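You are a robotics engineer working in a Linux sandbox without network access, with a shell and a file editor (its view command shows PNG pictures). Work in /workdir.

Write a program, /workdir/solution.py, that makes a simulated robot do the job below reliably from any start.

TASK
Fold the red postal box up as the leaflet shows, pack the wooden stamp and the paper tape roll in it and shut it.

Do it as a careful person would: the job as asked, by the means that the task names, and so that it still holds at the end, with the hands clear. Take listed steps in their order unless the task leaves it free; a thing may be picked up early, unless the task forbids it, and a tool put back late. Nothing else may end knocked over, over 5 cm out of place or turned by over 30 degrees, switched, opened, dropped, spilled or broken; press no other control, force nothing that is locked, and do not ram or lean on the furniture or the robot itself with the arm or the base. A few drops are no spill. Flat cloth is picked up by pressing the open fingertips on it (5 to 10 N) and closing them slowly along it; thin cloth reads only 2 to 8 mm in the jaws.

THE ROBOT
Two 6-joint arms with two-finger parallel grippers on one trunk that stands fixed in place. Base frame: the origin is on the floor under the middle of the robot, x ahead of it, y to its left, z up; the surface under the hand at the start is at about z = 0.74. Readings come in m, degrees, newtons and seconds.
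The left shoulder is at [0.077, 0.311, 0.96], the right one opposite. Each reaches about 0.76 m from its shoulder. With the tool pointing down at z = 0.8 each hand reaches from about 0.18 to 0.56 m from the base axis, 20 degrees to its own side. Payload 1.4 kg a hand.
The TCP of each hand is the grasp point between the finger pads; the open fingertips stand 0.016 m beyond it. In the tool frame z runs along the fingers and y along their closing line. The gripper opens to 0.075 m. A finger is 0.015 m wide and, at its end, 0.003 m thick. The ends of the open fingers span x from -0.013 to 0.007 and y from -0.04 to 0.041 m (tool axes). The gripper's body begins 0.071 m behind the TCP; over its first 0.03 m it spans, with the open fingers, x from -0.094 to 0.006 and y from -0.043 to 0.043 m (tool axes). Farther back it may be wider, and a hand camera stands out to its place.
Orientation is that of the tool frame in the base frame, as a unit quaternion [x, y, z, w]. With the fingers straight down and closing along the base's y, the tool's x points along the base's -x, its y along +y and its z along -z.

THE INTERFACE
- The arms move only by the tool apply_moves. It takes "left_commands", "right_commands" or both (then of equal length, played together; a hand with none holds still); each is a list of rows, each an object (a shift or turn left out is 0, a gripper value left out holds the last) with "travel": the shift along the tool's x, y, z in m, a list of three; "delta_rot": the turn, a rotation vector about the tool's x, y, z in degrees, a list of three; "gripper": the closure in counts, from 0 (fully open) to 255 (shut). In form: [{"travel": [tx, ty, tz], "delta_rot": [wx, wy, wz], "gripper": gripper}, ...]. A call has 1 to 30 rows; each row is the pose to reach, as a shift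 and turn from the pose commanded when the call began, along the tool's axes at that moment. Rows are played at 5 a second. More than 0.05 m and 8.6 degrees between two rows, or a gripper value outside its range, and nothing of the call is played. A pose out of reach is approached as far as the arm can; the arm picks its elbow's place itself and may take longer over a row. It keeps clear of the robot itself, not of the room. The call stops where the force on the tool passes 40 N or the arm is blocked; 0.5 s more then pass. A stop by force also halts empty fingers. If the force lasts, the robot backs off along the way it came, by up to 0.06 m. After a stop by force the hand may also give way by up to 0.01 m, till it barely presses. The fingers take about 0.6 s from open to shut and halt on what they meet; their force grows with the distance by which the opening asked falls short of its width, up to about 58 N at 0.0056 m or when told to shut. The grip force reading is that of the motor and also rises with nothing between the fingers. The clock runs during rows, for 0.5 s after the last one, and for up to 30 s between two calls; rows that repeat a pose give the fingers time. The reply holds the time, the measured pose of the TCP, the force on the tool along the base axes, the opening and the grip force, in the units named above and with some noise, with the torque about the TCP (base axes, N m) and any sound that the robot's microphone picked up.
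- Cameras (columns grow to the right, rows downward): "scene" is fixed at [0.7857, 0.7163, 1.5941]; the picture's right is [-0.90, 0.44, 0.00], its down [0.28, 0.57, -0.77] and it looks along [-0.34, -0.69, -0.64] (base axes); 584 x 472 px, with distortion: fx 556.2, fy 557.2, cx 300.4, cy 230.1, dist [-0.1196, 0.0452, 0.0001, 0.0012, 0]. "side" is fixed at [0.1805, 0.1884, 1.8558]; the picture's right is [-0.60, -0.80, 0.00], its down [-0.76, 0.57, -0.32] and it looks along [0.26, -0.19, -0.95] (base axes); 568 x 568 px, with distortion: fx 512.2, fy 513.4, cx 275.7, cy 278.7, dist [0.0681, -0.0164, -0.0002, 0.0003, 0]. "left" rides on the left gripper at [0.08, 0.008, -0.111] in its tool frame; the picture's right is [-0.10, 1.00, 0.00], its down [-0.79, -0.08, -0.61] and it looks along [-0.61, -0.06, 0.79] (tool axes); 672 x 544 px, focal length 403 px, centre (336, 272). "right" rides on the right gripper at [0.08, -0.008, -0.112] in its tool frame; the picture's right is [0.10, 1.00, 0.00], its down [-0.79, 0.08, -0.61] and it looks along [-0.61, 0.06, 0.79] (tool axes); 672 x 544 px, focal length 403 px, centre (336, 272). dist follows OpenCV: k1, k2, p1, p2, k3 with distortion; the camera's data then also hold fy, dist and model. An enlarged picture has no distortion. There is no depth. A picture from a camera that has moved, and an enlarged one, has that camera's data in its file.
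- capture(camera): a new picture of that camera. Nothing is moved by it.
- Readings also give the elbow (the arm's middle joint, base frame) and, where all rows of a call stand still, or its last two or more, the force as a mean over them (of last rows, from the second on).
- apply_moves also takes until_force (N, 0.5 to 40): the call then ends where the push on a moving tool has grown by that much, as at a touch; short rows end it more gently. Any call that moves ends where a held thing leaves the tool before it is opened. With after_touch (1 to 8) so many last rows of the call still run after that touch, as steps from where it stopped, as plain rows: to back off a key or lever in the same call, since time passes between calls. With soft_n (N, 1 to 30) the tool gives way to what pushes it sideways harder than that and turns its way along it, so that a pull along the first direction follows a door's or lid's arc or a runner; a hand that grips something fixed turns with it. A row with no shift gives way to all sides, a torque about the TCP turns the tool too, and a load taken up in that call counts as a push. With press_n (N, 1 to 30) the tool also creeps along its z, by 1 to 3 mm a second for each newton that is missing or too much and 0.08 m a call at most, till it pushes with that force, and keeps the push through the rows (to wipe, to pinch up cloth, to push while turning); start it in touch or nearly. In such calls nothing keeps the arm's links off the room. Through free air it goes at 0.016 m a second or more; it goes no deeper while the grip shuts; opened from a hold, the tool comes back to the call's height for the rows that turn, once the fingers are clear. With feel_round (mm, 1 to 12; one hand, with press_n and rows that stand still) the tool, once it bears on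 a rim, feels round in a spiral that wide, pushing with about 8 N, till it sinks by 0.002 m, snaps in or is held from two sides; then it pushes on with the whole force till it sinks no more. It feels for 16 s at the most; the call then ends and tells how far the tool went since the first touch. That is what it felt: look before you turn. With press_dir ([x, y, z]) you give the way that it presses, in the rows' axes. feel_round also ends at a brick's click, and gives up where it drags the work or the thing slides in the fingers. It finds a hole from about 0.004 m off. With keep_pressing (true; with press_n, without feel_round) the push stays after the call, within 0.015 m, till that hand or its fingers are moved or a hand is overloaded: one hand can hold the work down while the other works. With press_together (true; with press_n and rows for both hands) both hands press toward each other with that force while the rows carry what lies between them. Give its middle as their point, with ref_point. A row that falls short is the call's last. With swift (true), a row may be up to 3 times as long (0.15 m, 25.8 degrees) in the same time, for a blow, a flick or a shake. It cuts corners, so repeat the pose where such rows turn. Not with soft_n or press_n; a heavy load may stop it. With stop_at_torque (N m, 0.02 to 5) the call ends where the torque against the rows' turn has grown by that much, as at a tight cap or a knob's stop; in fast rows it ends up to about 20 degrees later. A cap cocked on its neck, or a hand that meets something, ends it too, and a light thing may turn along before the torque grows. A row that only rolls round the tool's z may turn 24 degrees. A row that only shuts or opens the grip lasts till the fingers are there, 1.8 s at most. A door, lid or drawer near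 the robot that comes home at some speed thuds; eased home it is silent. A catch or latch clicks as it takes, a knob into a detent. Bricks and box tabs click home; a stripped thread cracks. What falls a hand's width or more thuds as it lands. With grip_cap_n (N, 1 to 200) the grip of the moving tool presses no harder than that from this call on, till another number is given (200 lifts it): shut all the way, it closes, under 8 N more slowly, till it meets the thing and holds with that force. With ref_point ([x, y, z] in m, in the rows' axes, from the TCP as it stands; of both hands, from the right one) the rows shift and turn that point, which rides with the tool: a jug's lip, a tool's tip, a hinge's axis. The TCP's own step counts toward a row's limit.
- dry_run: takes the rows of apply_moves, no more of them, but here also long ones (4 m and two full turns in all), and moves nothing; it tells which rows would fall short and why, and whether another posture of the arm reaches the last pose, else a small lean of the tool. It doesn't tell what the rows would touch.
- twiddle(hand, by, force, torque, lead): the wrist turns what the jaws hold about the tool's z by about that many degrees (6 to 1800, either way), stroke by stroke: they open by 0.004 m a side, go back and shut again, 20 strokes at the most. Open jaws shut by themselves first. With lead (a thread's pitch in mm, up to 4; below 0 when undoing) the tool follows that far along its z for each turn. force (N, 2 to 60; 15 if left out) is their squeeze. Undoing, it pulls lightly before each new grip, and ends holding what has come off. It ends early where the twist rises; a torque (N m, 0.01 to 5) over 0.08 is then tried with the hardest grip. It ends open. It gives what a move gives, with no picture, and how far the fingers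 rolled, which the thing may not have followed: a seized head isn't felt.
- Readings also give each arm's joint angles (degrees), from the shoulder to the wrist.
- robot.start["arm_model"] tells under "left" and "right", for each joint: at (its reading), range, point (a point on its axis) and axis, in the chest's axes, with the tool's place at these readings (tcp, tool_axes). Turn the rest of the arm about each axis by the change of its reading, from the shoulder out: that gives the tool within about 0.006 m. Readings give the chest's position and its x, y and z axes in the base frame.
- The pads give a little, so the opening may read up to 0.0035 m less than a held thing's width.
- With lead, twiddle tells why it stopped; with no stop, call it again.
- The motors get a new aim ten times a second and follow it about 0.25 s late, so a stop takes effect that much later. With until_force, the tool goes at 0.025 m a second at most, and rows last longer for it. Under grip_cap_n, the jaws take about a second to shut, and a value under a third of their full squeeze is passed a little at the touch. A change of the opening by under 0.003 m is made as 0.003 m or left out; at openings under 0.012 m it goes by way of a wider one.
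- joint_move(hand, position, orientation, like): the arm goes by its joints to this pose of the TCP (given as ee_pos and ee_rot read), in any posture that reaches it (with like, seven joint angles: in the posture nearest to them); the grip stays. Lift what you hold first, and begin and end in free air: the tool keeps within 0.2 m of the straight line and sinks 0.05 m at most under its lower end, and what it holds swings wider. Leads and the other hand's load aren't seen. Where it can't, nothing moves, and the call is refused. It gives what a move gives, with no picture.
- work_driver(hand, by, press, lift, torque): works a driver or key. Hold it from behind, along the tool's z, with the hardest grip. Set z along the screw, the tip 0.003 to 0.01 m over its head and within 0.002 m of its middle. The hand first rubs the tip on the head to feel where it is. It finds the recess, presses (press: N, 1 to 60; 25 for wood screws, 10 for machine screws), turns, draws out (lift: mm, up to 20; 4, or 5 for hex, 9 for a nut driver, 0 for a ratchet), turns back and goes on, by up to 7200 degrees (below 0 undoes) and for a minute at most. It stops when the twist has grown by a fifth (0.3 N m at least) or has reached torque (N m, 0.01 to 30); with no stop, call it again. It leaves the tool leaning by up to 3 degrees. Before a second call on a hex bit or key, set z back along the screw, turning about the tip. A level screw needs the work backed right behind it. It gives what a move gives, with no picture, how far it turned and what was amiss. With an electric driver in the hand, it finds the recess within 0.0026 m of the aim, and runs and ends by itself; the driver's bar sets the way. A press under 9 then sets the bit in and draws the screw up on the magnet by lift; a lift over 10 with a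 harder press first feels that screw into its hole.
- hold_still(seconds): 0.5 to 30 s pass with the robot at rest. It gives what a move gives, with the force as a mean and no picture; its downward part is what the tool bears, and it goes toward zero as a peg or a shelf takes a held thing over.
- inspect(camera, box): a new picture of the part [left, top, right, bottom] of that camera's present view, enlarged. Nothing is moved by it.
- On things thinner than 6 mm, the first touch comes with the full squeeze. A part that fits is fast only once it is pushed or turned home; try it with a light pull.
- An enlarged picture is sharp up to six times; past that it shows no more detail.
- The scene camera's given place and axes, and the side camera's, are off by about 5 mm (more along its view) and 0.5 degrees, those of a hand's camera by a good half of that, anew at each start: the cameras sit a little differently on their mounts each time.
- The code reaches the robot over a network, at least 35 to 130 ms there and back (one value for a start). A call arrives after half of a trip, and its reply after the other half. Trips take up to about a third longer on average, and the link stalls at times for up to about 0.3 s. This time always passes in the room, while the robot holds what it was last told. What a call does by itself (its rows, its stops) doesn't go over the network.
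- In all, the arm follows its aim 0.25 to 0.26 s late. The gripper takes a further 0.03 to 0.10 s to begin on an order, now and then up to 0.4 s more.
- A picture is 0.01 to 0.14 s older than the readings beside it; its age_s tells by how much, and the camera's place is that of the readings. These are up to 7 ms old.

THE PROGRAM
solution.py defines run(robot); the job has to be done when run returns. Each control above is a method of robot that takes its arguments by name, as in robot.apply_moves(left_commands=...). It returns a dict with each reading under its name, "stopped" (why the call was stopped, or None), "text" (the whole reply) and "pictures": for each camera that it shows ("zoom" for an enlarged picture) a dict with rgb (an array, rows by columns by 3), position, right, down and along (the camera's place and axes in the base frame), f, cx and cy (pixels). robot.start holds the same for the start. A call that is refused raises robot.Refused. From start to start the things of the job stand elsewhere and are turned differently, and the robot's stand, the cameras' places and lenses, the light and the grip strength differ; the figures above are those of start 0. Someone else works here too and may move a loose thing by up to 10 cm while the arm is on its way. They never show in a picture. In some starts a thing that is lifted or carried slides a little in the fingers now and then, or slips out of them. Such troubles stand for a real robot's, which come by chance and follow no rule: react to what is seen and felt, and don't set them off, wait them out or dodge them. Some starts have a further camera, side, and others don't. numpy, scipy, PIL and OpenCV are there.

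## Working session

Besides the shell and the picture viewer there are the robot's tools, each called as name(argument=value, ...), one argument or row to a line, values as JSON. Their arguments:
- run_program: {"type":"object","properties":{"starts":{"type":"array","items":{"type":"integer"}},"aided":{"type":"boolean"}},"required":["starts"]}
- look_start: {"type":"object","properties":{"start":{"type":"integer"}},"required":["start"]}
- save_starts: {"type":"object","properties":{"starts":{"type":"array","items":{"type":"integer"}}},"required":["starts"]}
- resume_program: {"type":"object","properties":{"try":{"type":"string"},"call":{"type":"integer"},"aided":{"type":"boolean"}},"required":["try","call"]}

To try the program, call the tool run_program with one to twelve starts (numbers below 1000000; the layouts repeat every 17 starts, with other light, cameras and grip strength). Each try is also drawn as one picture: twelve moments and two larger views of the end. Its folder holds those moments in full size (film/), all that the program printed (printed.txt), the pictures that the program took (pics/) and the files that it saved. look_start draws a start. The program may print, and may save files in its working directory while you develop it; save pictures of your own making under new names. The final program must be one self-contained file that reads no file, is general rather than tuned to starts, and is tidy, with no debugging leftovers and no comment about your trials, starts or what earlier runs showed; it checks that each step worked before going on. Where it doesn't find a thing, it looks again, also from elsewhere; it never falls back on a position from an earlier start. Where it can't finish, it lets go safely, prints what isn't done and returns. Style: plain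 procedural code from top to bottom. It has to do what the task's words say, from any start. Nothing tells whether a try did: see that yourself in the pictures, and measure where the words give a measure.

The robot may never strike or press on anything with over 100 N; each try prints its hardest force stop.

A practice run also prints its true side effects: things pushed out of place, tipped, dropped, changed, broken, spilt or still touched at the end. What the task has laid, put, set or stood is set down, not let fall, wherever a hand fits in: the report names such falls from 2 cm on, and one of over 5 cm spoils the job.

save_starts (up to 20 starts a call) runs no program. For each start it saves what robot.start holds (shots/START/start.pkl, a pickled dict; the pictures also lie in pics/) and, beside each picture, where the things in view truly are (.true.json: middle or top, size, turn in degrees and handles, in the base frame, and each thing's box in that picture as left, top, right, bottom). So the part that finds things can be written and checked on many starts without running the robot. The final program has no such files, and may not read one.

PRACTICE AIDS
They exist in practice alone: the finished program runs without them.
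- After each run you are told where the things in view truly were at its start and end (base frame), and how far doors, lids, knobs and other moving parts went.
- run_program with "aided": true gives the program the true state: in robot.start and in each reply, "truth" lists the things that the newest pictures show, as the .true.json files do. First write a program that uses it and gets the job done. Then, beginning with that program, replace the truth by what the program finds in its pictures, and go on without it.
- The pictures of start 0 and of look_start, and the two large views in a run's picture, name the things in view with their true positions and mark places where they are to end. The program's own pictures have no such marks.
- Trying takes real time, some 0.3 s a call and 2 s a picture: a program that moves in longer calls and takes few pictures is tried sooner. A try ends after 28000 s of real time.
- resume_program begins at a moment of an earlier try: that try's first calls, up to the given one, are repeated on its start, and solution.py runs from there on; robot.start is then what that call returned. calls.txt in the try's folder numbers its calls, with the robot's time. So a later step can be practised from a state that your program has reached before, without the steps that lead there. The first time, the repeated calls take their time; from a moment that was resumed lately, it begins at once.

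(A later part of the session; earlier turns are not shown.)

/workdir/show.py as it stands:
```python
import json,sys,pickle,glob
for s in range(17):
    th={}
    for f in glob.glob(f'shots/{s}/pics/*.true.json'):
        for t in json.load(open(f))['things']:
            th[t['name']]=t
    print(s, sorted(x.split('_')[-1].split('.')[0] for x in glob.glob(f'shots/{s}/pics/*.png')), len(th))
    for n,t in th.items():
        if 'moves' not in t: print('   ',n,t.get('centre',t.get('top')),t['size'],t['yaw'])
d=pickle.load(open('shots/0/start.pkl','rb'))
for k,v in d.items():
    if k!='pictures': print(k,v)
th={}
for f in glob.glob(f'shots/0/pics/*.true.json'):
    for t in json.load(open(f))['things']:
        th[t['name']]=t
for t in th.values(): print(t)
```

View /workdir/pics/leaf.png

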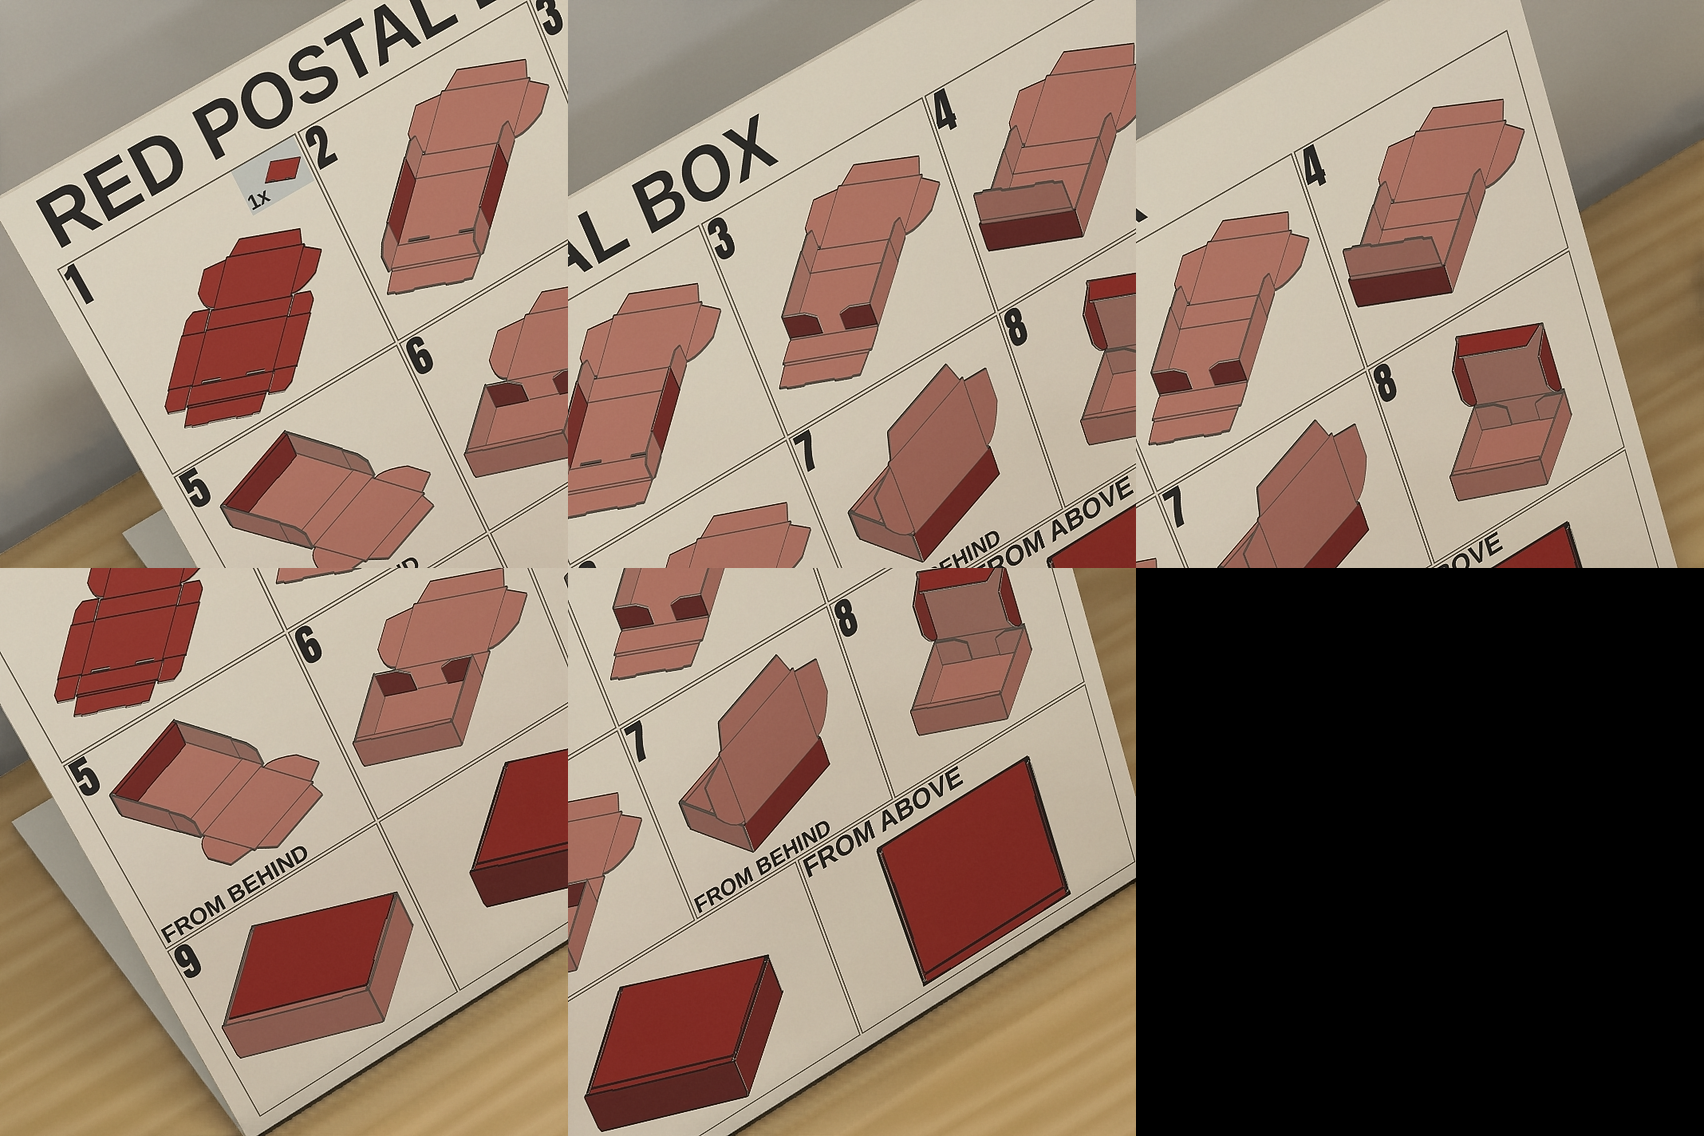

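View /workdir/pics/scenes.png

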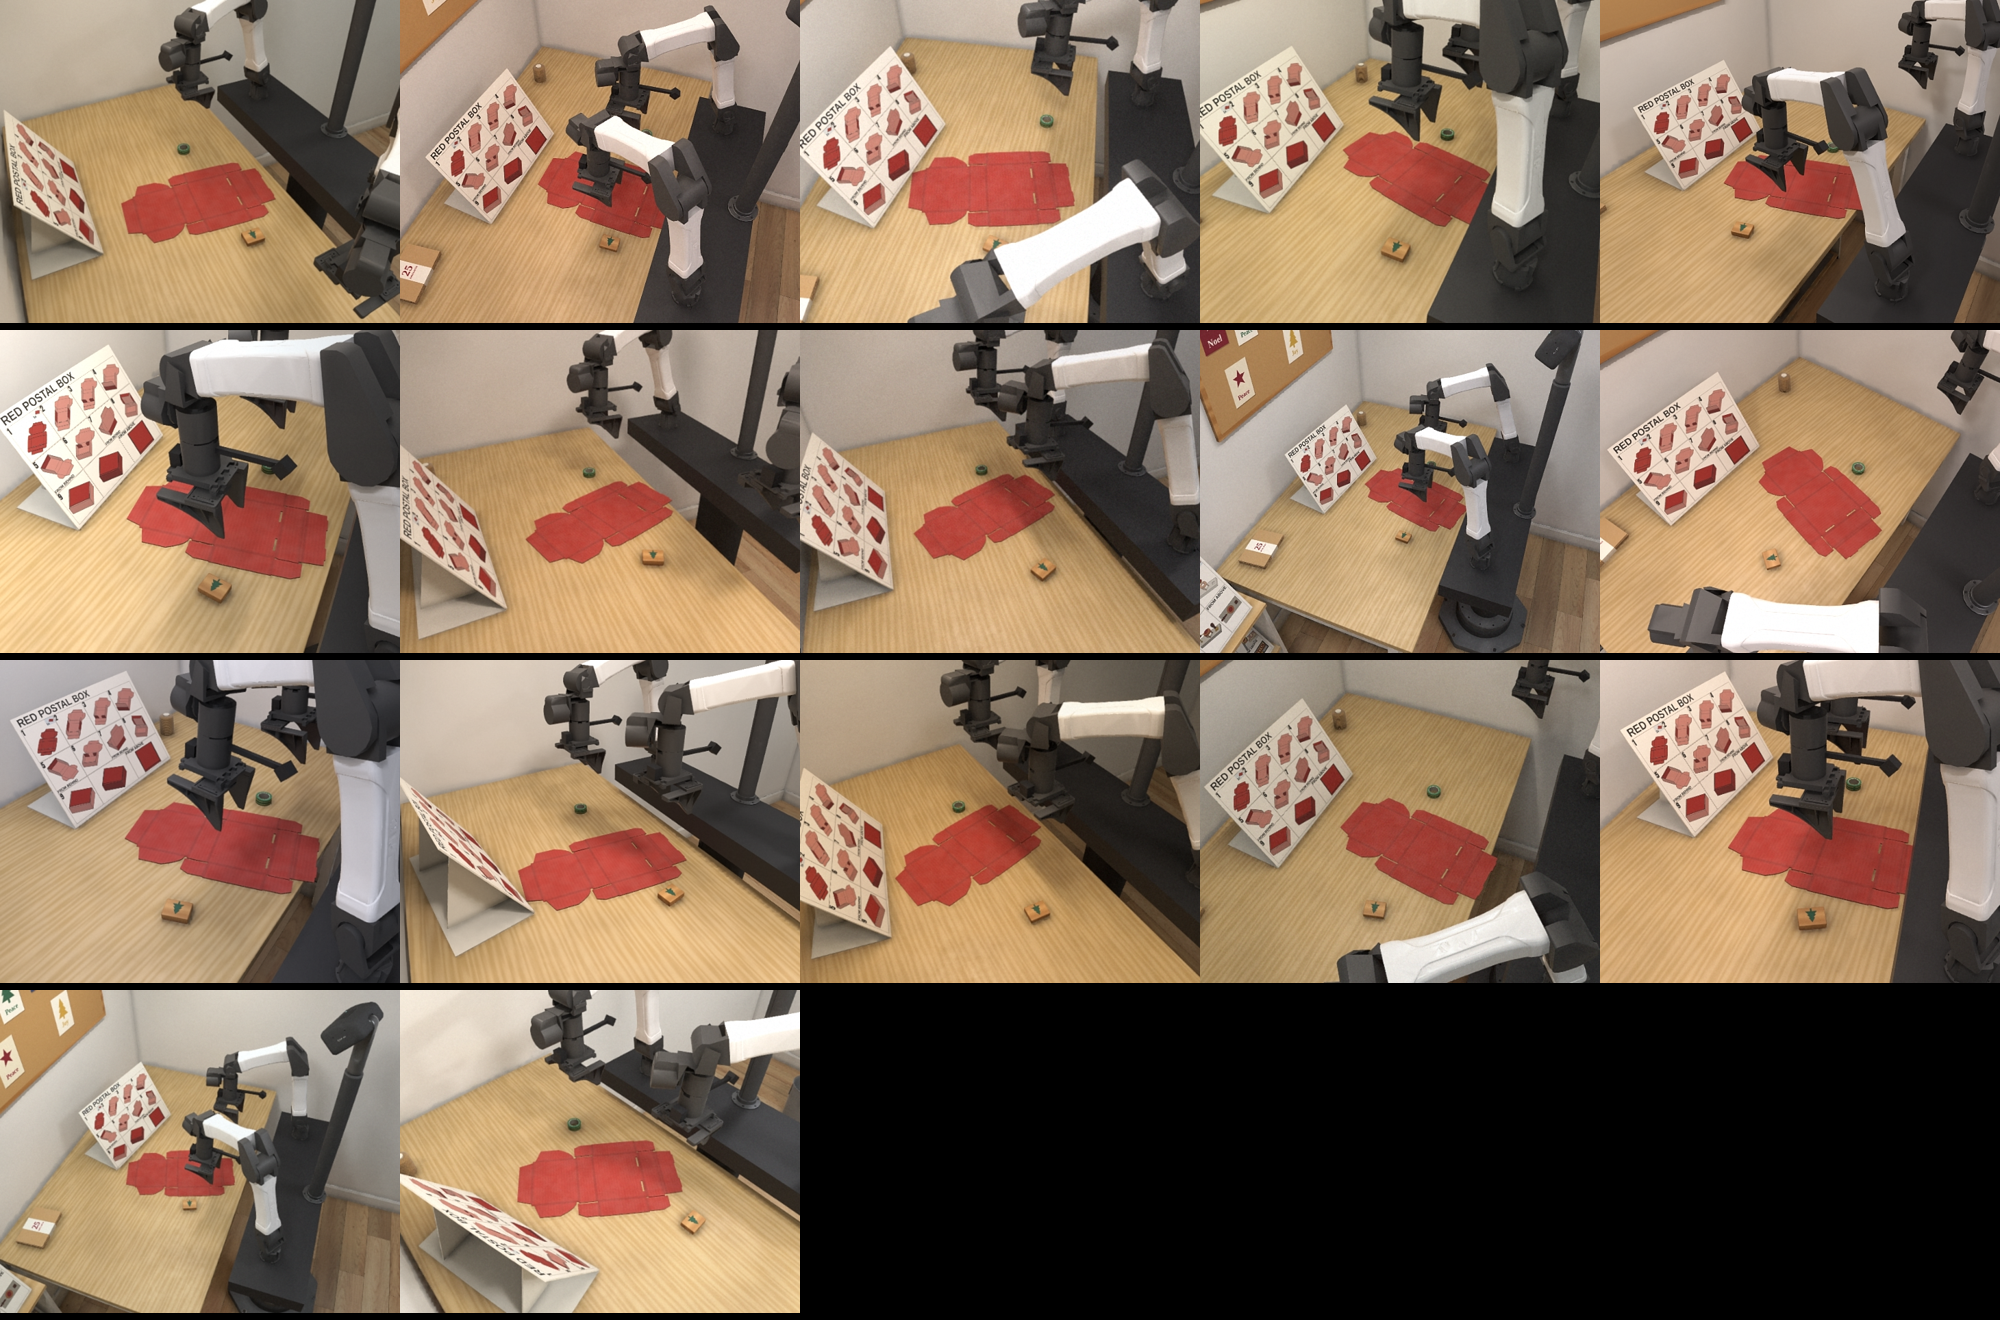

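View /workdir/pics/sides.png

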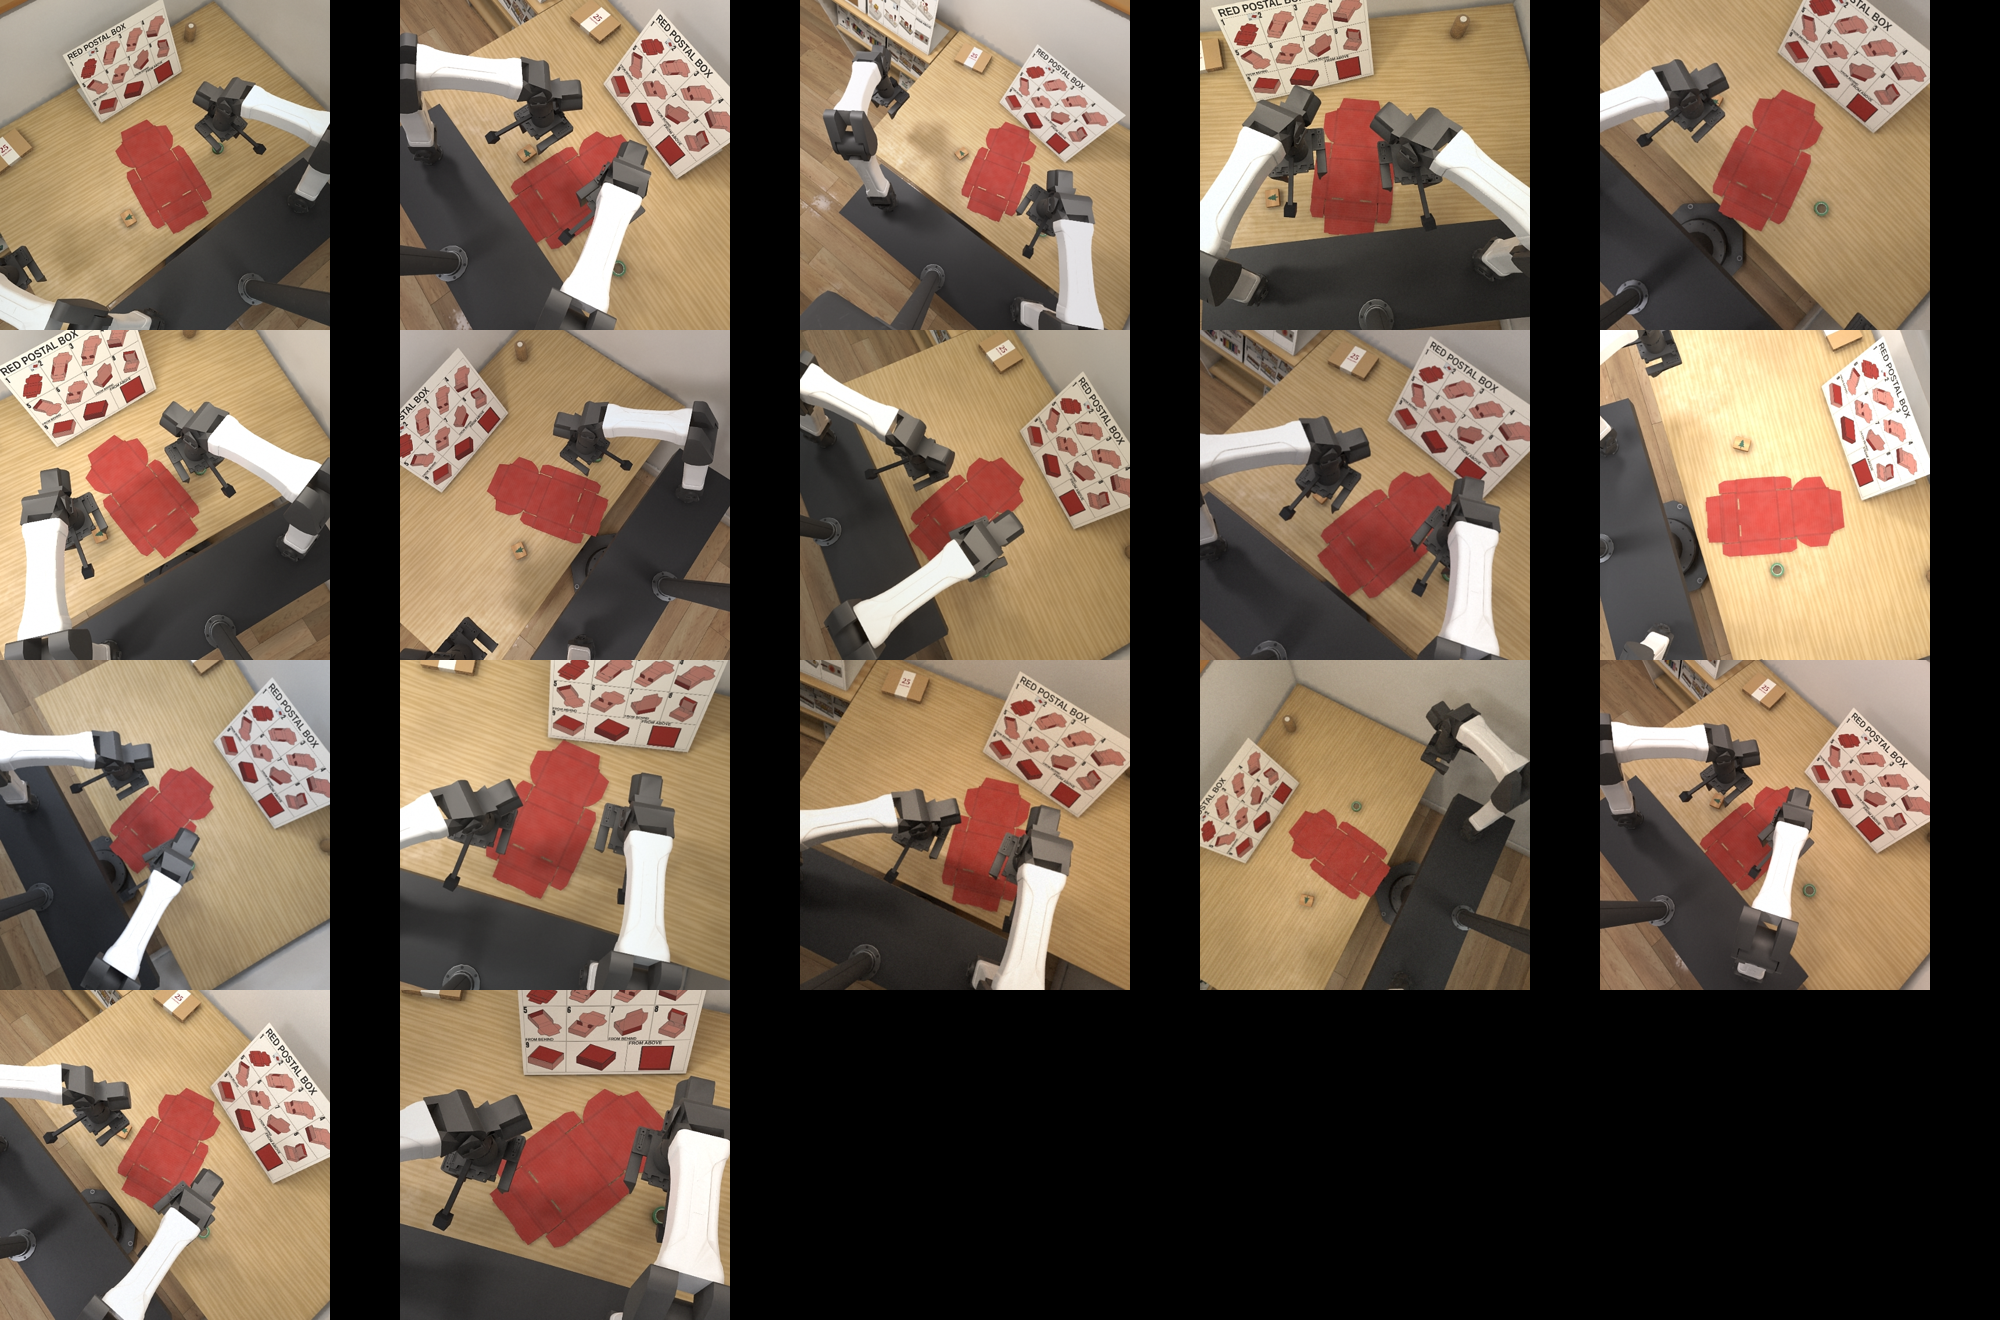

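```bash
cd /workdir; cat > solution.py <<'E'
import numpy as np, os, pickle, sys
def run(robot):
    print(os.getcwd(), os.listdir('.'), sys.path[:3], os.path.exists('/workdir/show.py'))
    print([m for m in dir(robot) if not m.startswith('_')])
    Z=[]
    for x in (190,240,280):
        for y in (195,255,315):
            r=robot.inspect(camera="side", box=[x,y,x+96,y+96])
            Z.append(r['pictures']['zoom'])
    print(r.keys(), {k:v for k,v in Z[-1].items() if k!='rgb'})
    r=robot.dry_run(right_commands=[{"travel":[0,0,0.05]},{"travel":[0,0,0.1]},{"travel":[-0.5,0,0.1]}])
    print(r)
    r=robot.apply_moves(right_commands=[{"travel":[0,0,0.02]},{"travel":[0,0,0.04]}])
    print(r['text'], r['pictures'].keys(), r.keys())
    r=robot.hold_still(seconds=1)
    print(r['text'], r['pictures'].keys())
    r=robot.capture(camera='right')
    print(r['text'], r['pictures'].keys())
    print(r.get('truth'))
    pickle.dump(Z,open('tiles.pkl','wb'))
E
```

```text
(no output)
```

run_program(
  starts=[0],
  aided=true,
)

```text
start 0: the program ran to its end; ended at 4 s after 13 calls; force stops 0; side effects: none; picture: runs/003_start0/film.png
truly, at the start (base frame, m): red postal box middle [0.389, -0.012, 0.741], turned -97.0 degrees; wooden stamp middle [0.374, 0.184, 0.749], turned -5.0 degrees; red postal box inside top [0.391, -0.012, 0.743], turned -97.0 degrees; paper tape roll middle [0.388, -0.258, 0.749], turned 84.0 degrees; red postal box right side middle [0.375, -0.117, 0.741], turned to -0.0 degrees (shut 90.0, open 0.0); red postal box right front ear middle [0.281, -0.104, 0.741], turned to -0.0 degrees (shut 90.0, open 0.0); red postal box right back ear middle [0.467, -0.128, 0.741], turned to 0.0 degrees (shut 90.0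, open 0.0); red postal box front wall middle [0.296, 0.0, 0.741], turned to -0.0 degrees (shut 90.0, open 0.0); red postal box wall top middle [0.269, 0.003, 0.741], turned to -0.0 degrees (shut 90.0, open 0.0); red postal box back wall middle [0.481, -0.024, 0.741], turned to -0.0 degrees (shut 90.0, open 0.0); red postal box right lid wing middle [0.559, -0.13, 0.741], turned to 0.0 degrees (shut 90.0, open 0.0); red postal box inner wall middle [0.242, 0.007, 0.741], turned to 0.0 degrees (shut 90.0, open 0.0); red postal box lid middle [0.569, -0.035, 0.741], turned to 0.0 degrees (shut 90.0, open 0.0); red postal box left side middle [0.402, 0.093, 0.741], turned to -0.0 degrees (shut 90.0, open 0.0); red postal box left front ear middle [0.308, 0.105, 0.741], turned to -0.0 degrees (shut 90.0, open 0.0); red postal box left back ear middle [0.494, 0.081, 0.741], turned to 0.0 degrees (shut 90.0, open 0.0)
truly, at the end (base frame, m): red postal box middle [0.389, -0.012, 0.741], turned -97.0 degrees; wooden stamp middle [0.374, 0.184, 0.749], turned -5.0 degrees; red postal box inside top [0.391, -0.012, 0.743], turned -97.0 degrees; paper tape roll middle [0.388, -0.258, 0.749], turned 84.0 degrees; red postal box right side middle [0.375, -0.117, 0.741], turned to -0.0 degrees (shut 90.0, open 0.0); red postal box right front ear middle [0.281, -0.104, 0.741], turned to -0.0 degrees (shut 90.0, open 0.0); red postal box right back ear middle [0.467, -0.128, 0.741], turned to 0.0 degrees (shut 90.0, open 0.0); red postal box front wall middle [0.296, 0.0, 0.741], turned to -0.0 degrees (shut 90.0, open 0.0); red postal box wall top middle [0.269, 0.003, 0.741], turned to -0.0 degrees (shut 90.0, open 0.0); red postal box back wall middle [0.481, -0.024, 0.741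], turned to -0.0 degrees (shut 90.0, open 0.0); red postal box right lid wing middle [0.559, -0.13, 0.741], turned to 0.0 degrees (shut 90.0, open 0.0); red postal box inner wall middle [0.242, 0.007, 0.741], turned to 0.0 degrees (shut 90.0, open 0.0); red postal box lid middle [0.569, -0.035, 0.741], turned to 0.0 degrees (shut 90.0, open 0.0); red postal box left side middle [0.402, 0.093, 0.741], turned to -0.0 degrees (shut 90.0, open 0.0); red postal box left front ear middle [0.308, 0.105, 0.741], turned to -0.0 degrees (shut 90.0, open 0.0); red postal box left back ear middle [0.494, 0.081, 0.741], turned to 0.0 degrees (shut 90.0, open 0.0)
truly, parts that move: red postal box right side turns from 90 (shut) to 0 (open) degrees: -0 at the start, -0 to -0 on the way, -0 at the end; red postal box right front ear turns from 90 (shut) to 0 (open) degrees: -0 at the start, -0 to -0 on the way, -0 at the end; red postal box right back ear turns from 90 (shut) to 0 (open) degrees: 0 at the start, 0 to 0 on the way, 0 at the end; red postal box front wall turns from 90 (shut) to 0 (open) degrees: -0 at the start, -0 to -0 on the way, -0 at the end; red postal box wall top turns from 90 (shut) to 0 (open) degrees: -0 at the start, -0 to -0 on the way, -0 at the end; red postal box back wall turns from 90 (shut) to 0 (open) degrees: -0 at the start, -0 to -0 on the way, -0 at the end; red postal box right lid wing turns from 90 (shut) to 0 (open) degrees: 0 at the start, 0 to 0 on the way, 0 at the end; red postal box inner wall turns from 90 (shut) to 0 (open) degrees: 0 at the start, 0 to 0 on the way, 0 at the end
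}, {'name': 'red postal box right side', 'centre': [0.375, -0.117, 0.741], 'moves': 'turns', 'axis': [-0.99, 0.13, 0.0], 'pivot': [0.378, -0.093, 0.741], 'now': -0.0, 'shut_open': [90.0, 0.0]}, {'name': 'red postal box right front ear', 'centre': [0.281, -0.104, 0.741], 'handles': [[0.259, -0.097, 0.741]], 'moves': 'turns', 'axis': [0.13, 0.99, 0.0], 'pivot': [0.31, -0.109, 0.741], 'now': -0.0, 'shut_open': [90.0, 0.0]}, {'name': 'red postal box right back ear', 'centre': [0.467, -0.128, 0.741], 'handles': [[0.488, -0.127, 0.741]], 'moves': 'turns', 'axis': [-0.13, -0.99, 0.0], 'pivot': [0.44, -0.126, 0.741], 'now': 0.0, 'shut_open': [90.0, 0.0]}, {'name': 'red postal box front wall', 'centre': [0.296, 0.0, 0.741], 'moves': 'turns', 'axis': [0.13, 0.99, 0.0], 'pivot': [0.32, -0.003, 0.741], 'now': -0.0, 'shut_open': [90.0, 0.0]}, {'name': 'red postal box wall top', 'centre': [0.269, 0.003, 0.741], 'moves': 'turns', 'axis': [0.13, 0.99, 0.0], 'pivot': [0.273, 0.003, 0.741], 'now': -0.0, 'shut_open': [90.0, 0.0]}, {'name': 'red postal box back wall', 'centre': [0.481, -0.024, 0.741], 'moves': 'turns', 'axis': [-0.13, -0.99, 0.0], 'pivot': [0.457, -0.021, 0.741], 'now': -0.0, 'shut_open': [90.0, 0.0]}, {'name': 'red postal box right lid wing', 'centre': [0.559, -0.13, 0.741], 'handles': [[0.569, -0.145, 0.741]], 'moves': 'turns', 'axis': [-0.99, 0.13, 0.0], 'pivot': [0.559, -0.111, 0.741], 'now': 0.0, 'shut_open': [90.0, 0.0]}, {'name': 'red postal box inner wall', 'centre': [0.242, 0.007, 0.741], 'handles': [[0.227, 0.009, 0.741]], 'moves': 'turns', 'axis': [0.13, 0.99, 0.0], 'pivot': [0.266, 0.004, 0.741], 'now': 0.0, 'shut_open': [90.0, 0.0]}, {'name': 'red postal box lid', 'centre': [0.569, -0.035, 0.741], 'moves': 'turns', 'axis': [-0.13, -0.99, 0.0], 'pivot': [0.505,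 -0.027, 0.741], 'now': 0.0, 'shut_open': [90.0, 0.0]}, {'name': 'red postal box left side', 'centre': [0.402, 0.093, 0.741], 'moves': 'turns', 'axis': [0.99, -0.13, 0.0], 'pivot': [0.399, 0.069, 0.741], 'now': -0.0, 'shut_open': [90.0, 0.0]}, {'name': 'red postal box left front ear', 'centre': [0.308, 0.105, 0.741], 'handles': [[0.284, 0.098, 0.741]], 'moves': 'turns', 'axis': [0.13, 0.99, 0.0], 'pivot': [0.337, 0.102, 0.741], 'now': -0.0, 'shut_open': [90.0, 0.0]}, {'name': 'red postal box left back ear', 'centre': [0.494, 0.081, 0.741], 'handles': [[0.513, 0.069, 0.741]], 'moves': 'turns', 'axis': [-0.13, -0.99, 0.0], 'pivot': [0.468, 0.085, 0.741], 'now': 0.0, 'shut_open': [90.0, 0.0]}]
```

```bash
cd /workdir; d=$(ls -d runs/* | tail -1); ls $d $d/pics; cat $d/printed.txt | cut -c1-1500; which gcc cc g++ clang; python3 --version; python3 -c "import numba" ; python3 -c "import matplotlib"
```

```text
runs/003_start0:
calls.txt
film
film.png
pics
printed.txt
solution.py
tiles.pkl

runs/003_start0/pics:
000_left.json
000_left.png
000_right.json
000_right.png
000_scene.json
000_scene.png
000_side.json
000_side.png
001_zoom.json
001_zoom.png
002_zoom.json
002_zoom.png
003_zoom.json
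003_zoom.png
004_zoom.json
004_zoom.png
005_zoom.json
005_zoom.png
006_zoom.json
006_zoom.png
007_zoom.json
007_zoom.png
008_zoom.json
008_zoom.png
009_zoom.json
009_zoom.png
013_right.json
013_right.png
['Refused', 'start']
dict_keys(['stopped', 'text', '5.93 times; it has an f, cx and cy of its own', 'truth', 'pictures']) {'position': array([0.1805, 0.1884, 1.8558]), 'right': array([-0.5995, -0.8004,  0.    ]), 'down': array([-0.7585,  0.5681, -0.3193]), 'along': array([ 0.2555, -0.1914, -0.9477]), 'f': 3039.6, 'cx': -25.5, 'cy': -213.3, 'age_s': 0.044}
{'stopped': None, 'text': 'right hand would fall short: row 3 (row 3: joint 4 at its end (1 is at the shoulder); short by 0.325 m and 0.0 degrees; no clear posture reaches the last pose from here)', 'right hand would fall short': 'row 3 (row 3: joint 4 at its end (1 is at the shoulder); short by 0.325 m and 0.0 degrees; no clear posture reaches the last pose from here)', 'truth': [{'name': 'red postal box', 'centre': [0.389, -0.012, 0.741], 'size': [0.163, 0.138, 0.003], 'yaw': -97.0, 'tilt': 0, 'foot_top_z': [0.74, 0.743]}, {'name': 'wooden stamp', 'centre': [0.374, 0.184, 0.749], 'size': [0.054, 0.042, 0.018], 'yaw': -5.0, 'tilt': 0, 'foot_top_z': [0.74, 0.758]}, {'name': 'red postal box inside', 'top': [0.391, -0.012, 0.743], 'size': [0.136, 0.101], 'yaw': -97.0}, {'name': 'paper tape roll', 'centre': [0.388, -0.258, 0.749], 'size': [0.044, 0.044, 0.018], 'yaw': 84.0, 'tilt': 0, 'foot_top_z': [0.74, 0.758]}, {'name': 'red postal box right side', 'centre': [0.375, -0.117, 0.741], 'moves': 'turns', 'axis': [-0.99, 0.13, 0.0], 'pivot': [0.378, -0.093, 0.741], 'now': -0.0, 'shut_open': [90.0, 0.0]}, {'name': 'red postal box right front ear', 'centre': [0.281, -0.104, 0.741], 'handles': [[0.259, -0.097, 0.741]], 'moves':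 'turns', 'axis': [0.13, 0.99, 0.0], 'pivot': [0.31, -0.109, 0.741], 'now': -0.0, 'shut_open': [90.0, 0.0]}, {'name': 'red postal box right back ear', 'centre': [0.467, -0.128, 0.741], 'handles': [[0.488, -0.127, 0.741]], 'moves': 'turns', 'axis': [-0.13, -0.99,
clock: 1.9
left_ee_pos: [0.3391, 0.51, 0.9546]
left_ee_rot: [-0.002, 1.0, 0.015, 0.0]
left_contact_force: [-0.9, -0.9, 0.6]
left_wrist_torque: [0.0, 0.04, 0.02]
left_opening: 0.075
left_grip_force: 0.1
left_joint angles: [-32.5, 24.5, 0.0, 80.5, 74.1, 91.4, -32.2]
left_elbow: [0.1689, 0.3691, 1.1998]
right_ee_pos: [0.3412, -0.199, 0.9421]
right_ee_rot: [0.0, 1.0, 0.009, 0.007]
right_contact_force: [0.3, 0.1, 1.7]
right_wrist_torque: [-0.05, 0.03, -0.01]
right_opening: 0.075
right_grip_force: 0.0
right_joint angles: [17.0, 14.4, 0.0, 96.9, 67.7, 89.3, 17.0]
right_elbow: [0.142, -0.2751, 1.2161]
right joints allow a turn about the tool's z of: [100.0, -140.0]
chest position: [-0.0002, -0.0002, 0.9601]
chest axes: [[1.0, 0.0, 0.0], [0.0, 1.0, 0.0], [0.0, 0.0, 1.0]] dict_keys([]) dict_keys(['stopped', 'text', 'clock', 'left_ee_pos', 'left_ee_rot', 'left_contact_force', 'left_wrist_torque', 'left_opening', 'left_grip_force', 'left_joint angles', 'left_elbow', 'right_ee_pos', 'right_ee_rot', 'right_contact_force', 'right_wrist_torque', 'right_opening', 'right_grip_force', 'right_joint angles', 'right_elbow', "right joints allow a turn about the tool's z of", 'chest position', 'chest axes', 'truth', 'pictures'])
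clock: 3.5
left_ee_pos: [0.3391, 0.51, 0.9546]
left_ee_rot: [-0.002, 1.0, 0.015, 0.0]
left_contact_force: [0.9, -0.2, -0.4]
left_mean force: [0.01, 0.04, -0.16]
left_wrist_torque: [0.04, -0.04, 0.04]
left_opening: 0.075
left_grip_force: 0.1
left_joint angles: [-32.5, 24.5, 0.0, 80.5, 74.1, 91.4, -32.2]
left_elbow: [0.1689, 0.3691, 1.1998]
right_ee_pos: [0.3411, -0.1993, 0.9419]
right_ee_rot: [0.001, 1.0, 0.008, 0.007]
right_contact_force: [0.4, 0.1, 0.9]
right_mean force: [0.28, 0.3, 1.01]
right_wrist_torque: [-0.02, 0.0, -0.05]
right_opening: 0.075
right_grip_force: 0.0
right_joint angles: [16.9, 14.4, 0.0, 96.9, 67.7, 89.3, 17.0]
right_elbow: [0.142, -0.2751, 1.2161]
chest position: [-0.0002, -0.0002, 0.9601]
chest axes: [[1.0, 0.0, 0.0], [0.0, 1.0, 0.0], [0.0, 0.0, 1.0]] dict_keys([])
taken dict_keys(['right'])
[{'name': 'red postal box', 'centre': [0.389, -0.012, 0.741], 'size': [0.163, 0.138, 0.003], 'yaw': -97.0, 'tilt': 0, 'foot_top_z': [0.74, 0.743]}, {'name': 'wooden stamp', 'centre': [0.374, 0.184, 0.749], 'size': [0.054, 0.042, 0.018], 'yaw': -5.0, 'tilt': 0, 'foot_top_z': [0.74, 0.758]}, {'name': 'red postal box inside', 'top': [0.391, -0.012, 0.743], 'size': [0.136, 0.101], 'yaw': -97.0}, {'name': 'paper tape roll', 'centre': [0.388, -0.258, 0.749], 'size': [0.044, 0.044, 0.018], 'yaw': 84.0, 'tilt': 0, 'foot_top_z': [0.74, 0.758]}, {'name': 'red postal box right side', 'centre': [0.375, -0.117, 0.741], 'moves': 'turns', 'axis': [-0.99, 0.13, 0.0], 'pivot': [0.378, -0.093, 0.741], 'now': -0.0, 'shut_open': [90.0, 0.0]}, {'name': 'red postal box right front ear', 'centre': [0.281, -0.104, 0.741], 'handles': [[0.259, -0.097, 0.741]], 'moves': 'turns', 'axis': [0.13, 0.99, 0.0], 'pivot': [0.31, -0.109, 0.741], 'now': -0.0, 'shut_open': [90.0, 0.0]}, {'name': 'red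 postal box right back ear', 'centre': [0.467, -0.128, 0.741], 'handles': [[0.488, -0.127, 0.741]], 'moves': 'turns', 'axis': [-0.13, -0.99, 0.0], 'pivot': [0.44, -0.126, 0.741], 'now': 0.0, 'shut_open': [90.0, 0.0]}, {'name': 'red postal box front wall', 'centre': [0.296, 0.0, 0.741], 'moves': 'turns', 'axis': [0.13, 0.99, 0.0], 'pivot': [0.32, -0.003, 0.741], 'now': -0.0, 'shut_open': [90.0, 0.0]}, {'name': 'red postal box wall top', 'centre': [0.269, 0.003, 0.741], 'moves': 'turns', 'axis': [0.13, 0.99, 0.0], 'pivo
Python 3.13.15which: no gcc in (/usr/local/sbin:/usr/local/bin:/usr/sbin:/usr/bin:/sbin:/bin)
which: no cc in (/usr/local/sbin:/usr/local/bin:/usr/sbin:/usr/bin:/sbin:/bin)
which: no g++ in (/usr/local/sbin:/usr/local/bin:/usr/sbin:/usr/bin:/sbin:/bin)
which: no clang in (/usr/local/sbin:/usr/local/bin:/usr/sbin:/usr/bin:/sbin:/bin)
Traceback (most recent call last):
  File "<string>", line 1, in <module>
    import numba
ModuleNotFoundError: No module named 'numba'
Traceback (most recent call last):
  File "<string>", line 1, in <module>
    import matplotlib
ModuleNotFoundError: No module named 'matplotlib'
```

```bash
cd /workdir; cat > rect.py <<'E'
import pickle, numpy as np, cv2
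Z=pickle.load(open('runs/003_start0/tiles.pkl','rb'))
c=np.array([0.389,-0.012]); a=np.radians(-7.3)
U=np.array([np.cos(a),np.sin(a)]); V=np.array([-np.sin(a),np.cos(a)])
s=0.0003
us=np.arange(-0.195,0.305,s); vs=np.arange(0.145,-0.145,-s)
uu,vv=np.meshgrid(us,vs)
P=np.stack([c[0]+uu*U[0]+vv*V[0],c[1]+uu*U[1]+vv*V[1],np.full_like(uu,0.743)],-1)
acc=np.zeros(P.shape); w=np.zeros(P.shape[:2])
for z in Z:
    d=P-z['position']; x=d@z['right']; y=d@z['down']; zz=d@z['along']
    px=z['f']*x/zz+z['cx']-0.5; py=z['f']*y/zz+z['cy']-0.5
    m=(px>1)&(px<566)&(py>1)&(py<566)
    im=cv2.remap(z['rgb'],px.astype('f4'),py.astype('f4'),cv2.INTER_LINEAR)
    acc+=im*m[...,None]; w+=m
im=(acc/np.maximum(w,1)[...,None]).astype('u1')
np.save('pics/rect.npy',im)
im=im.copy()
for u in np.arange(-0.19,0.301,0.01):
    x=int(round((u-us[0])/s)); cv2.line(im,(x,0),(x,8),(255,255,255),1)
    if round(u*100)%2==0: cv2.putText(im,str(int(round(u*1000))),(x-12,22),0,0.4,(255,255,255),1)
for v in np.arange(-0.14,0.141,0.01):
    y=int(round((vs[0]-v)/s)); cv2.line(im,(0,y),(8,y),(255,255,255),1); cv2.putText(im,str(int(round(v*1000))),(10,y+4),0,0.4,(255,255,255),1)
cv2.imwrite('pics/rect.png',im[...,::-1])
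E
python3 rect.py
```

```text
(no output)
```

View /workdir/pics/rect.png

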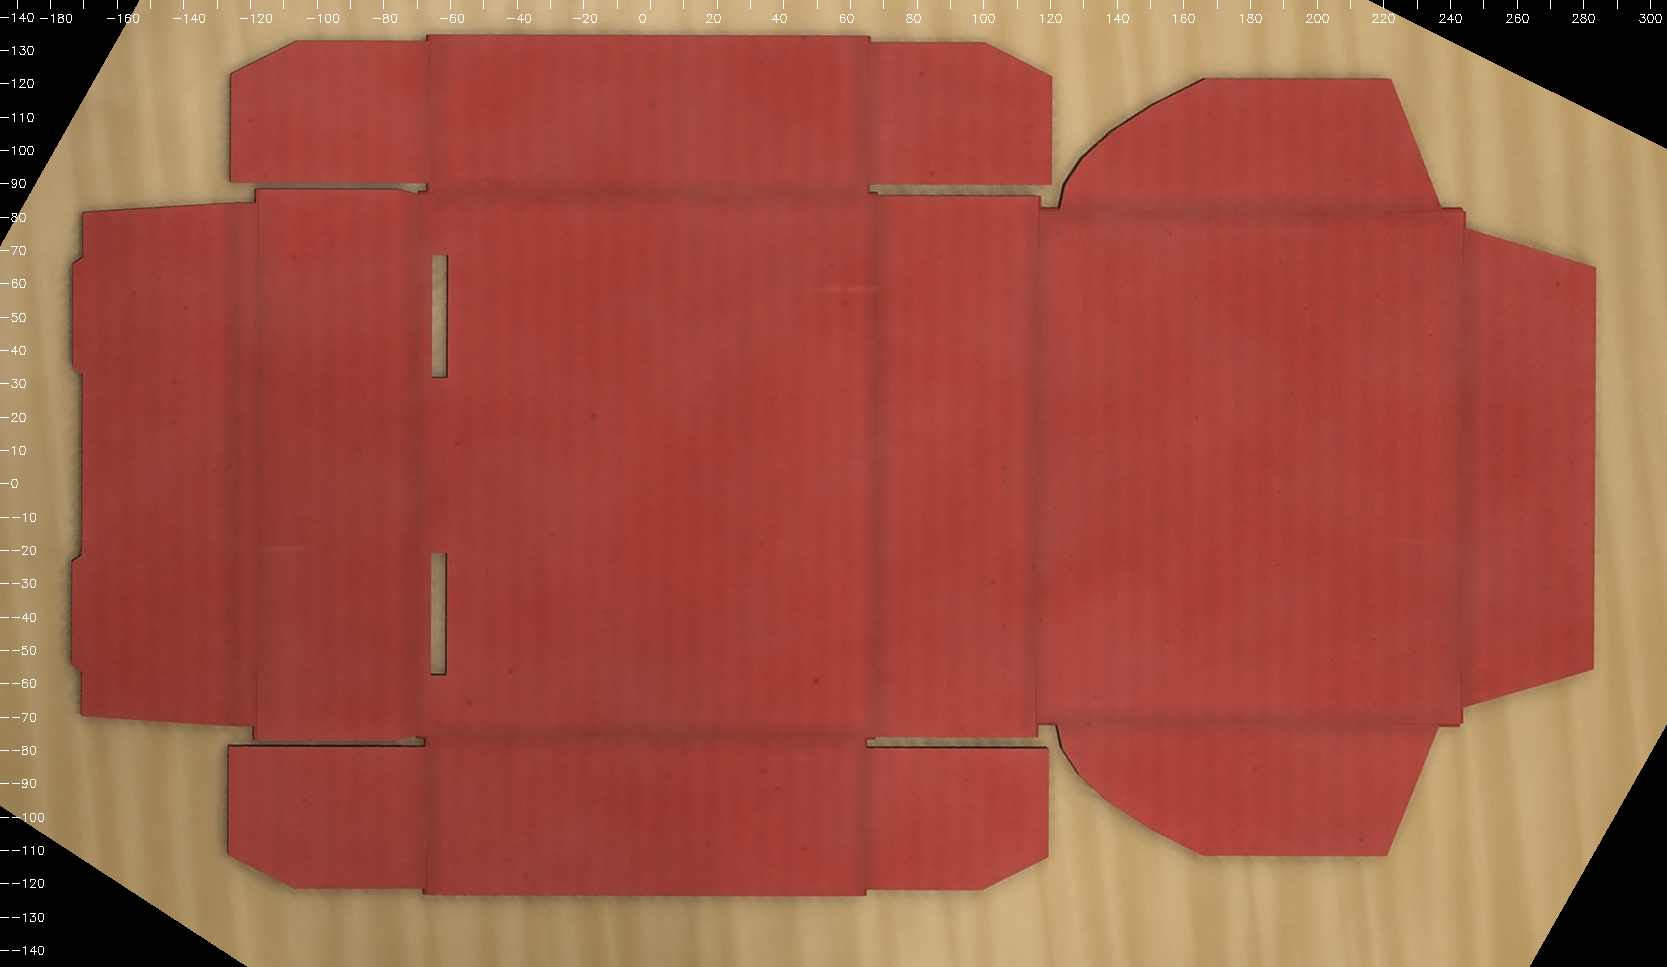

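```bash
cd /workdir; cat > piv.py <<'E'
import json,glob,numpy as np,collections,pickle
acc=collections.defaultdict(list)
for s in range(17):
    th={}
    for f in glob.glob(f'shots/{s}/pics/*.true.json'):
        for t in json.load(open(f))['things']: th[t['name'].replace('red postal box','').strip()]=t
    if 'lid' not in th or 'inner wall' not in th: continue
    c=np.array(th['']['centre']); d=np.array(th['lid']['centre'])-np.array(th['inner wall']['centre'])
    U=d/np.linalg.norm(d); V=np.cross([0,0,1],U)
    for n,t in th.items():
        for k in ('pivot','centre','top'):
            if k in t: p=np.array(t[k])-c; acc[n,k].append([p@U,p@V,t[k][2]])
for k,v in acc.items(): print(k,(np.mean(v,0)*1000).round(1),(np.std(v,0)*1000).round(1))
for s in (0,1,7,12):
    d=pickle.load(open(f'shots/{s}/start.pkl','rb')); print(d['chest position'], d['arm_model']['right']['point'][0], d['right_ee_pos'], d['left_ee_pos'])
E
python3 piv.py
```

```text
('', 'centre') [  0.   0. 741.] [0. 0. 0.]
('wooden stamp', 'centre') [ 12.6 222.3 749. ] [85.3 36.3  0. ]
('inside', 'top') [  1.9  -0.  743. ] [0.4 0.5 0. ]
('paper tape roll', 'centre') [ -11.6 -223.1  749. ] [81.1 31.8  0. ]
('right side', 'pivot') [ 1.00e-01 -8.16e+01  7.41e+02] [0.4 0.4 0. ]
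('right side', 'centre') [   0.  -105.7  741. ] [0.4 0.4 0. ]
('right front ear', 'pivot') [ -65.6 -106.4  741. ] [0.4 0.5 0. ]
('right front ear', 'centre') [ -94.8 -105.5  741. ] [0.5 0.3 0. ]
('right back ear', 'pivot') [  65.7 -106.2  741. ] [0.4 0.3 0. ]
('right back ear', 'centre') [  92.7 -105.5  741. ] [0.4 0.5 0. ]
('front wall', 'pivot') [-6.92e+01 -1.00e-01  7.41e+02] [0.3 0.5 0. ]
('front wall', 'centre') [-9.33e+01  1.00e-01  7.41e+02] [0.5 0.4 0. ]
('wall top', 'pivot') [-1.171e+02 -1.000e-01  7.410e+02] [0.3 0.4 0. ]
('wall top', 'centre') [-1.206e+02 -1.000e-01  7.410e+02] [0.4 0.5 0. ]
('back wall', 'pivot') [ 6.91e+01 -1.00e-01  7.41e+02] [0.5 0.5 0. ]
('back wall', 'centre') [ 93.2  -0.  741. ] [0.4 0.3 0. ]
('right lid wing', 'pivot') [181.5 -76.8 741. ] [0.4 0.3 0. ]
('right lid wing', 'centre') [184.1 -94.9 741. ] [0.4 0.5 0. ]
('inner wall', 'pivot') [-1.238e+02 -1.000e-01  7.410e+02] [0.4 0.5 0. ]
('inner wall', 'centre') [-147.7   -0.   741. ] [0.4 0.4 0. ]
('lid', 'pivot') [ 1.17e+02 -1.00e-01  7.41e+02] [0.2 0.4 0. ]
('lid', 'centre') [181.2  -0.  741. ] [0.4 0.4 0. ]
('left side', 'pivot') [  0.   81.6 741. ] [0.4 0.3 0. ]
('left side', 'centre') [  0.  105.6 741. ] [0.4 0.3 0. ]
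('left front ear', 'pivot') [-65.7 106.2 741. ] [0.3 0.4 0. ]
('left front ear', 'centre') [-94.9 105.5 741. ] [0.3 0.5 0. ]
('left back ear', 'pivot') [ 65.8 106.1 741. ] [0.3 0.4 0. ]
('left back ear', 'centre') [ 92.8 105.4 741. ] [0.5 0.5 0. ]
('left lid wing', 'pivot') [181.3  76.7 741. ] [0.5 0.5 0. ]
('left lid wing', 'centre') [184.3  94.6 741. ] [0.2 0.5 0. ]
[-0.0002, -0.0002, 0.9601] [0.06, -0.3, -0.0409] [0.3414, -0.1983, 0.9779] [0.339, 0.51, 0.9546]
[0.0001, -0.0001, 0.9599] [0.06, -0.3, -0.0409] [0.3069, -0.1333, 0.9795] [0.308, 0.1259, 0.9532]
[-0.0001, 0.0, 0.9601] [0.06, -0.3, -0.0409] [0.2951, -0.2608, 1.0012] [0.2743, 0.0182, 0.9523]
[-0.0002, 0.0, 0.9599] [0.06, -0.3, -0.0409] [0.2891, -0.2674, 1.0233] [0.272, -0.019, 0.9555]
```

save_starts(
  starts=[17,18,19,20,21,22,23,24,25,26,27,28,29,30,31,32,33],
)

```text
shots/17: start.pkl, pics/000_scene.true.json, pics/000_right.true.json, pics/000_left.true.json, pics/000_side.true.json
shots/18: start.pkl, pics/000_scene.true.json, pics/000_right.true.json, pics/000_left.true.json, pics/000_side.true.json
shots/19: start.pkl, pics/000_scene.true.json, pics/000_right.true.json, pics/000_left.true.json, pics/000_side.true.json
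shots/20: start.pkl, pics/000_scene.true.json, pics/000_right.true.json, pics/000_left.true.json, pics/000_side.true.json
shots/21: start.pkl, pics/000_scene.true.json, pics/000_right.true.json, pics/000_left.true.json, pics/000_side.true.json
shots/22: start.pkl, pics/000_scene.true.json, pics/000_right.true.json, pics/000_left.true.json, pics/000_side.true.json
shots/23: start.pkl, pics/000_scene.true.json, pics/000_right.true.json, pics/000_left.true.json, pics/000_side.true.json
shots/24: start.pkl, pics/000_scene.true.json, pics/000_right.true.json, pics/000_left.true.json, pics/000_side.true.json
shots/25: start.pkl, pics/000_scene.true.json, pics/000_right.true.json, pics/000_left.true.json, pics/000_side.true.json
shots/26: start.pkl, pics/000_scene.true.json, pics/000_right.true.json, pics/000_left.true.json, pics/000_side.true.json
shots/27: start.pkl, pics/000_scene.true.json, pics/000_right.true.json, pics/000_left.true.json, pics/000_side.true.json
shots/28: start.pkl, pics/000_scene.true.json, pics/000_right.true.json, pics/000_left.true.json, pics/000_side.true.json
shots/29: start.pkl, pics/000_scene.true.json, pics/000_right.true.json, pics/000_left.true.json, pics/000_side.true.json
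shots/30: start.pkl, pics/000_scene.true.json, pics/000_right.true.json, pics/000_left.true.json, pics/000_side.true.json
shots/31: start.pkl, pics/000_scene.true.json, pics/000_right.true.json, pics/000_left.true.json, pics/000_side.true.json
shots/32: start.pkl, pics/000_scene.true.json, pics/000_right.true.json, pics/000_left.true.json, pics/000_side.true.json
shots/33: start.pkl, pics/000_scene.true.json, pics/000_right.true.json, pics/000_left.true.json, pics/000_side.true.json
```

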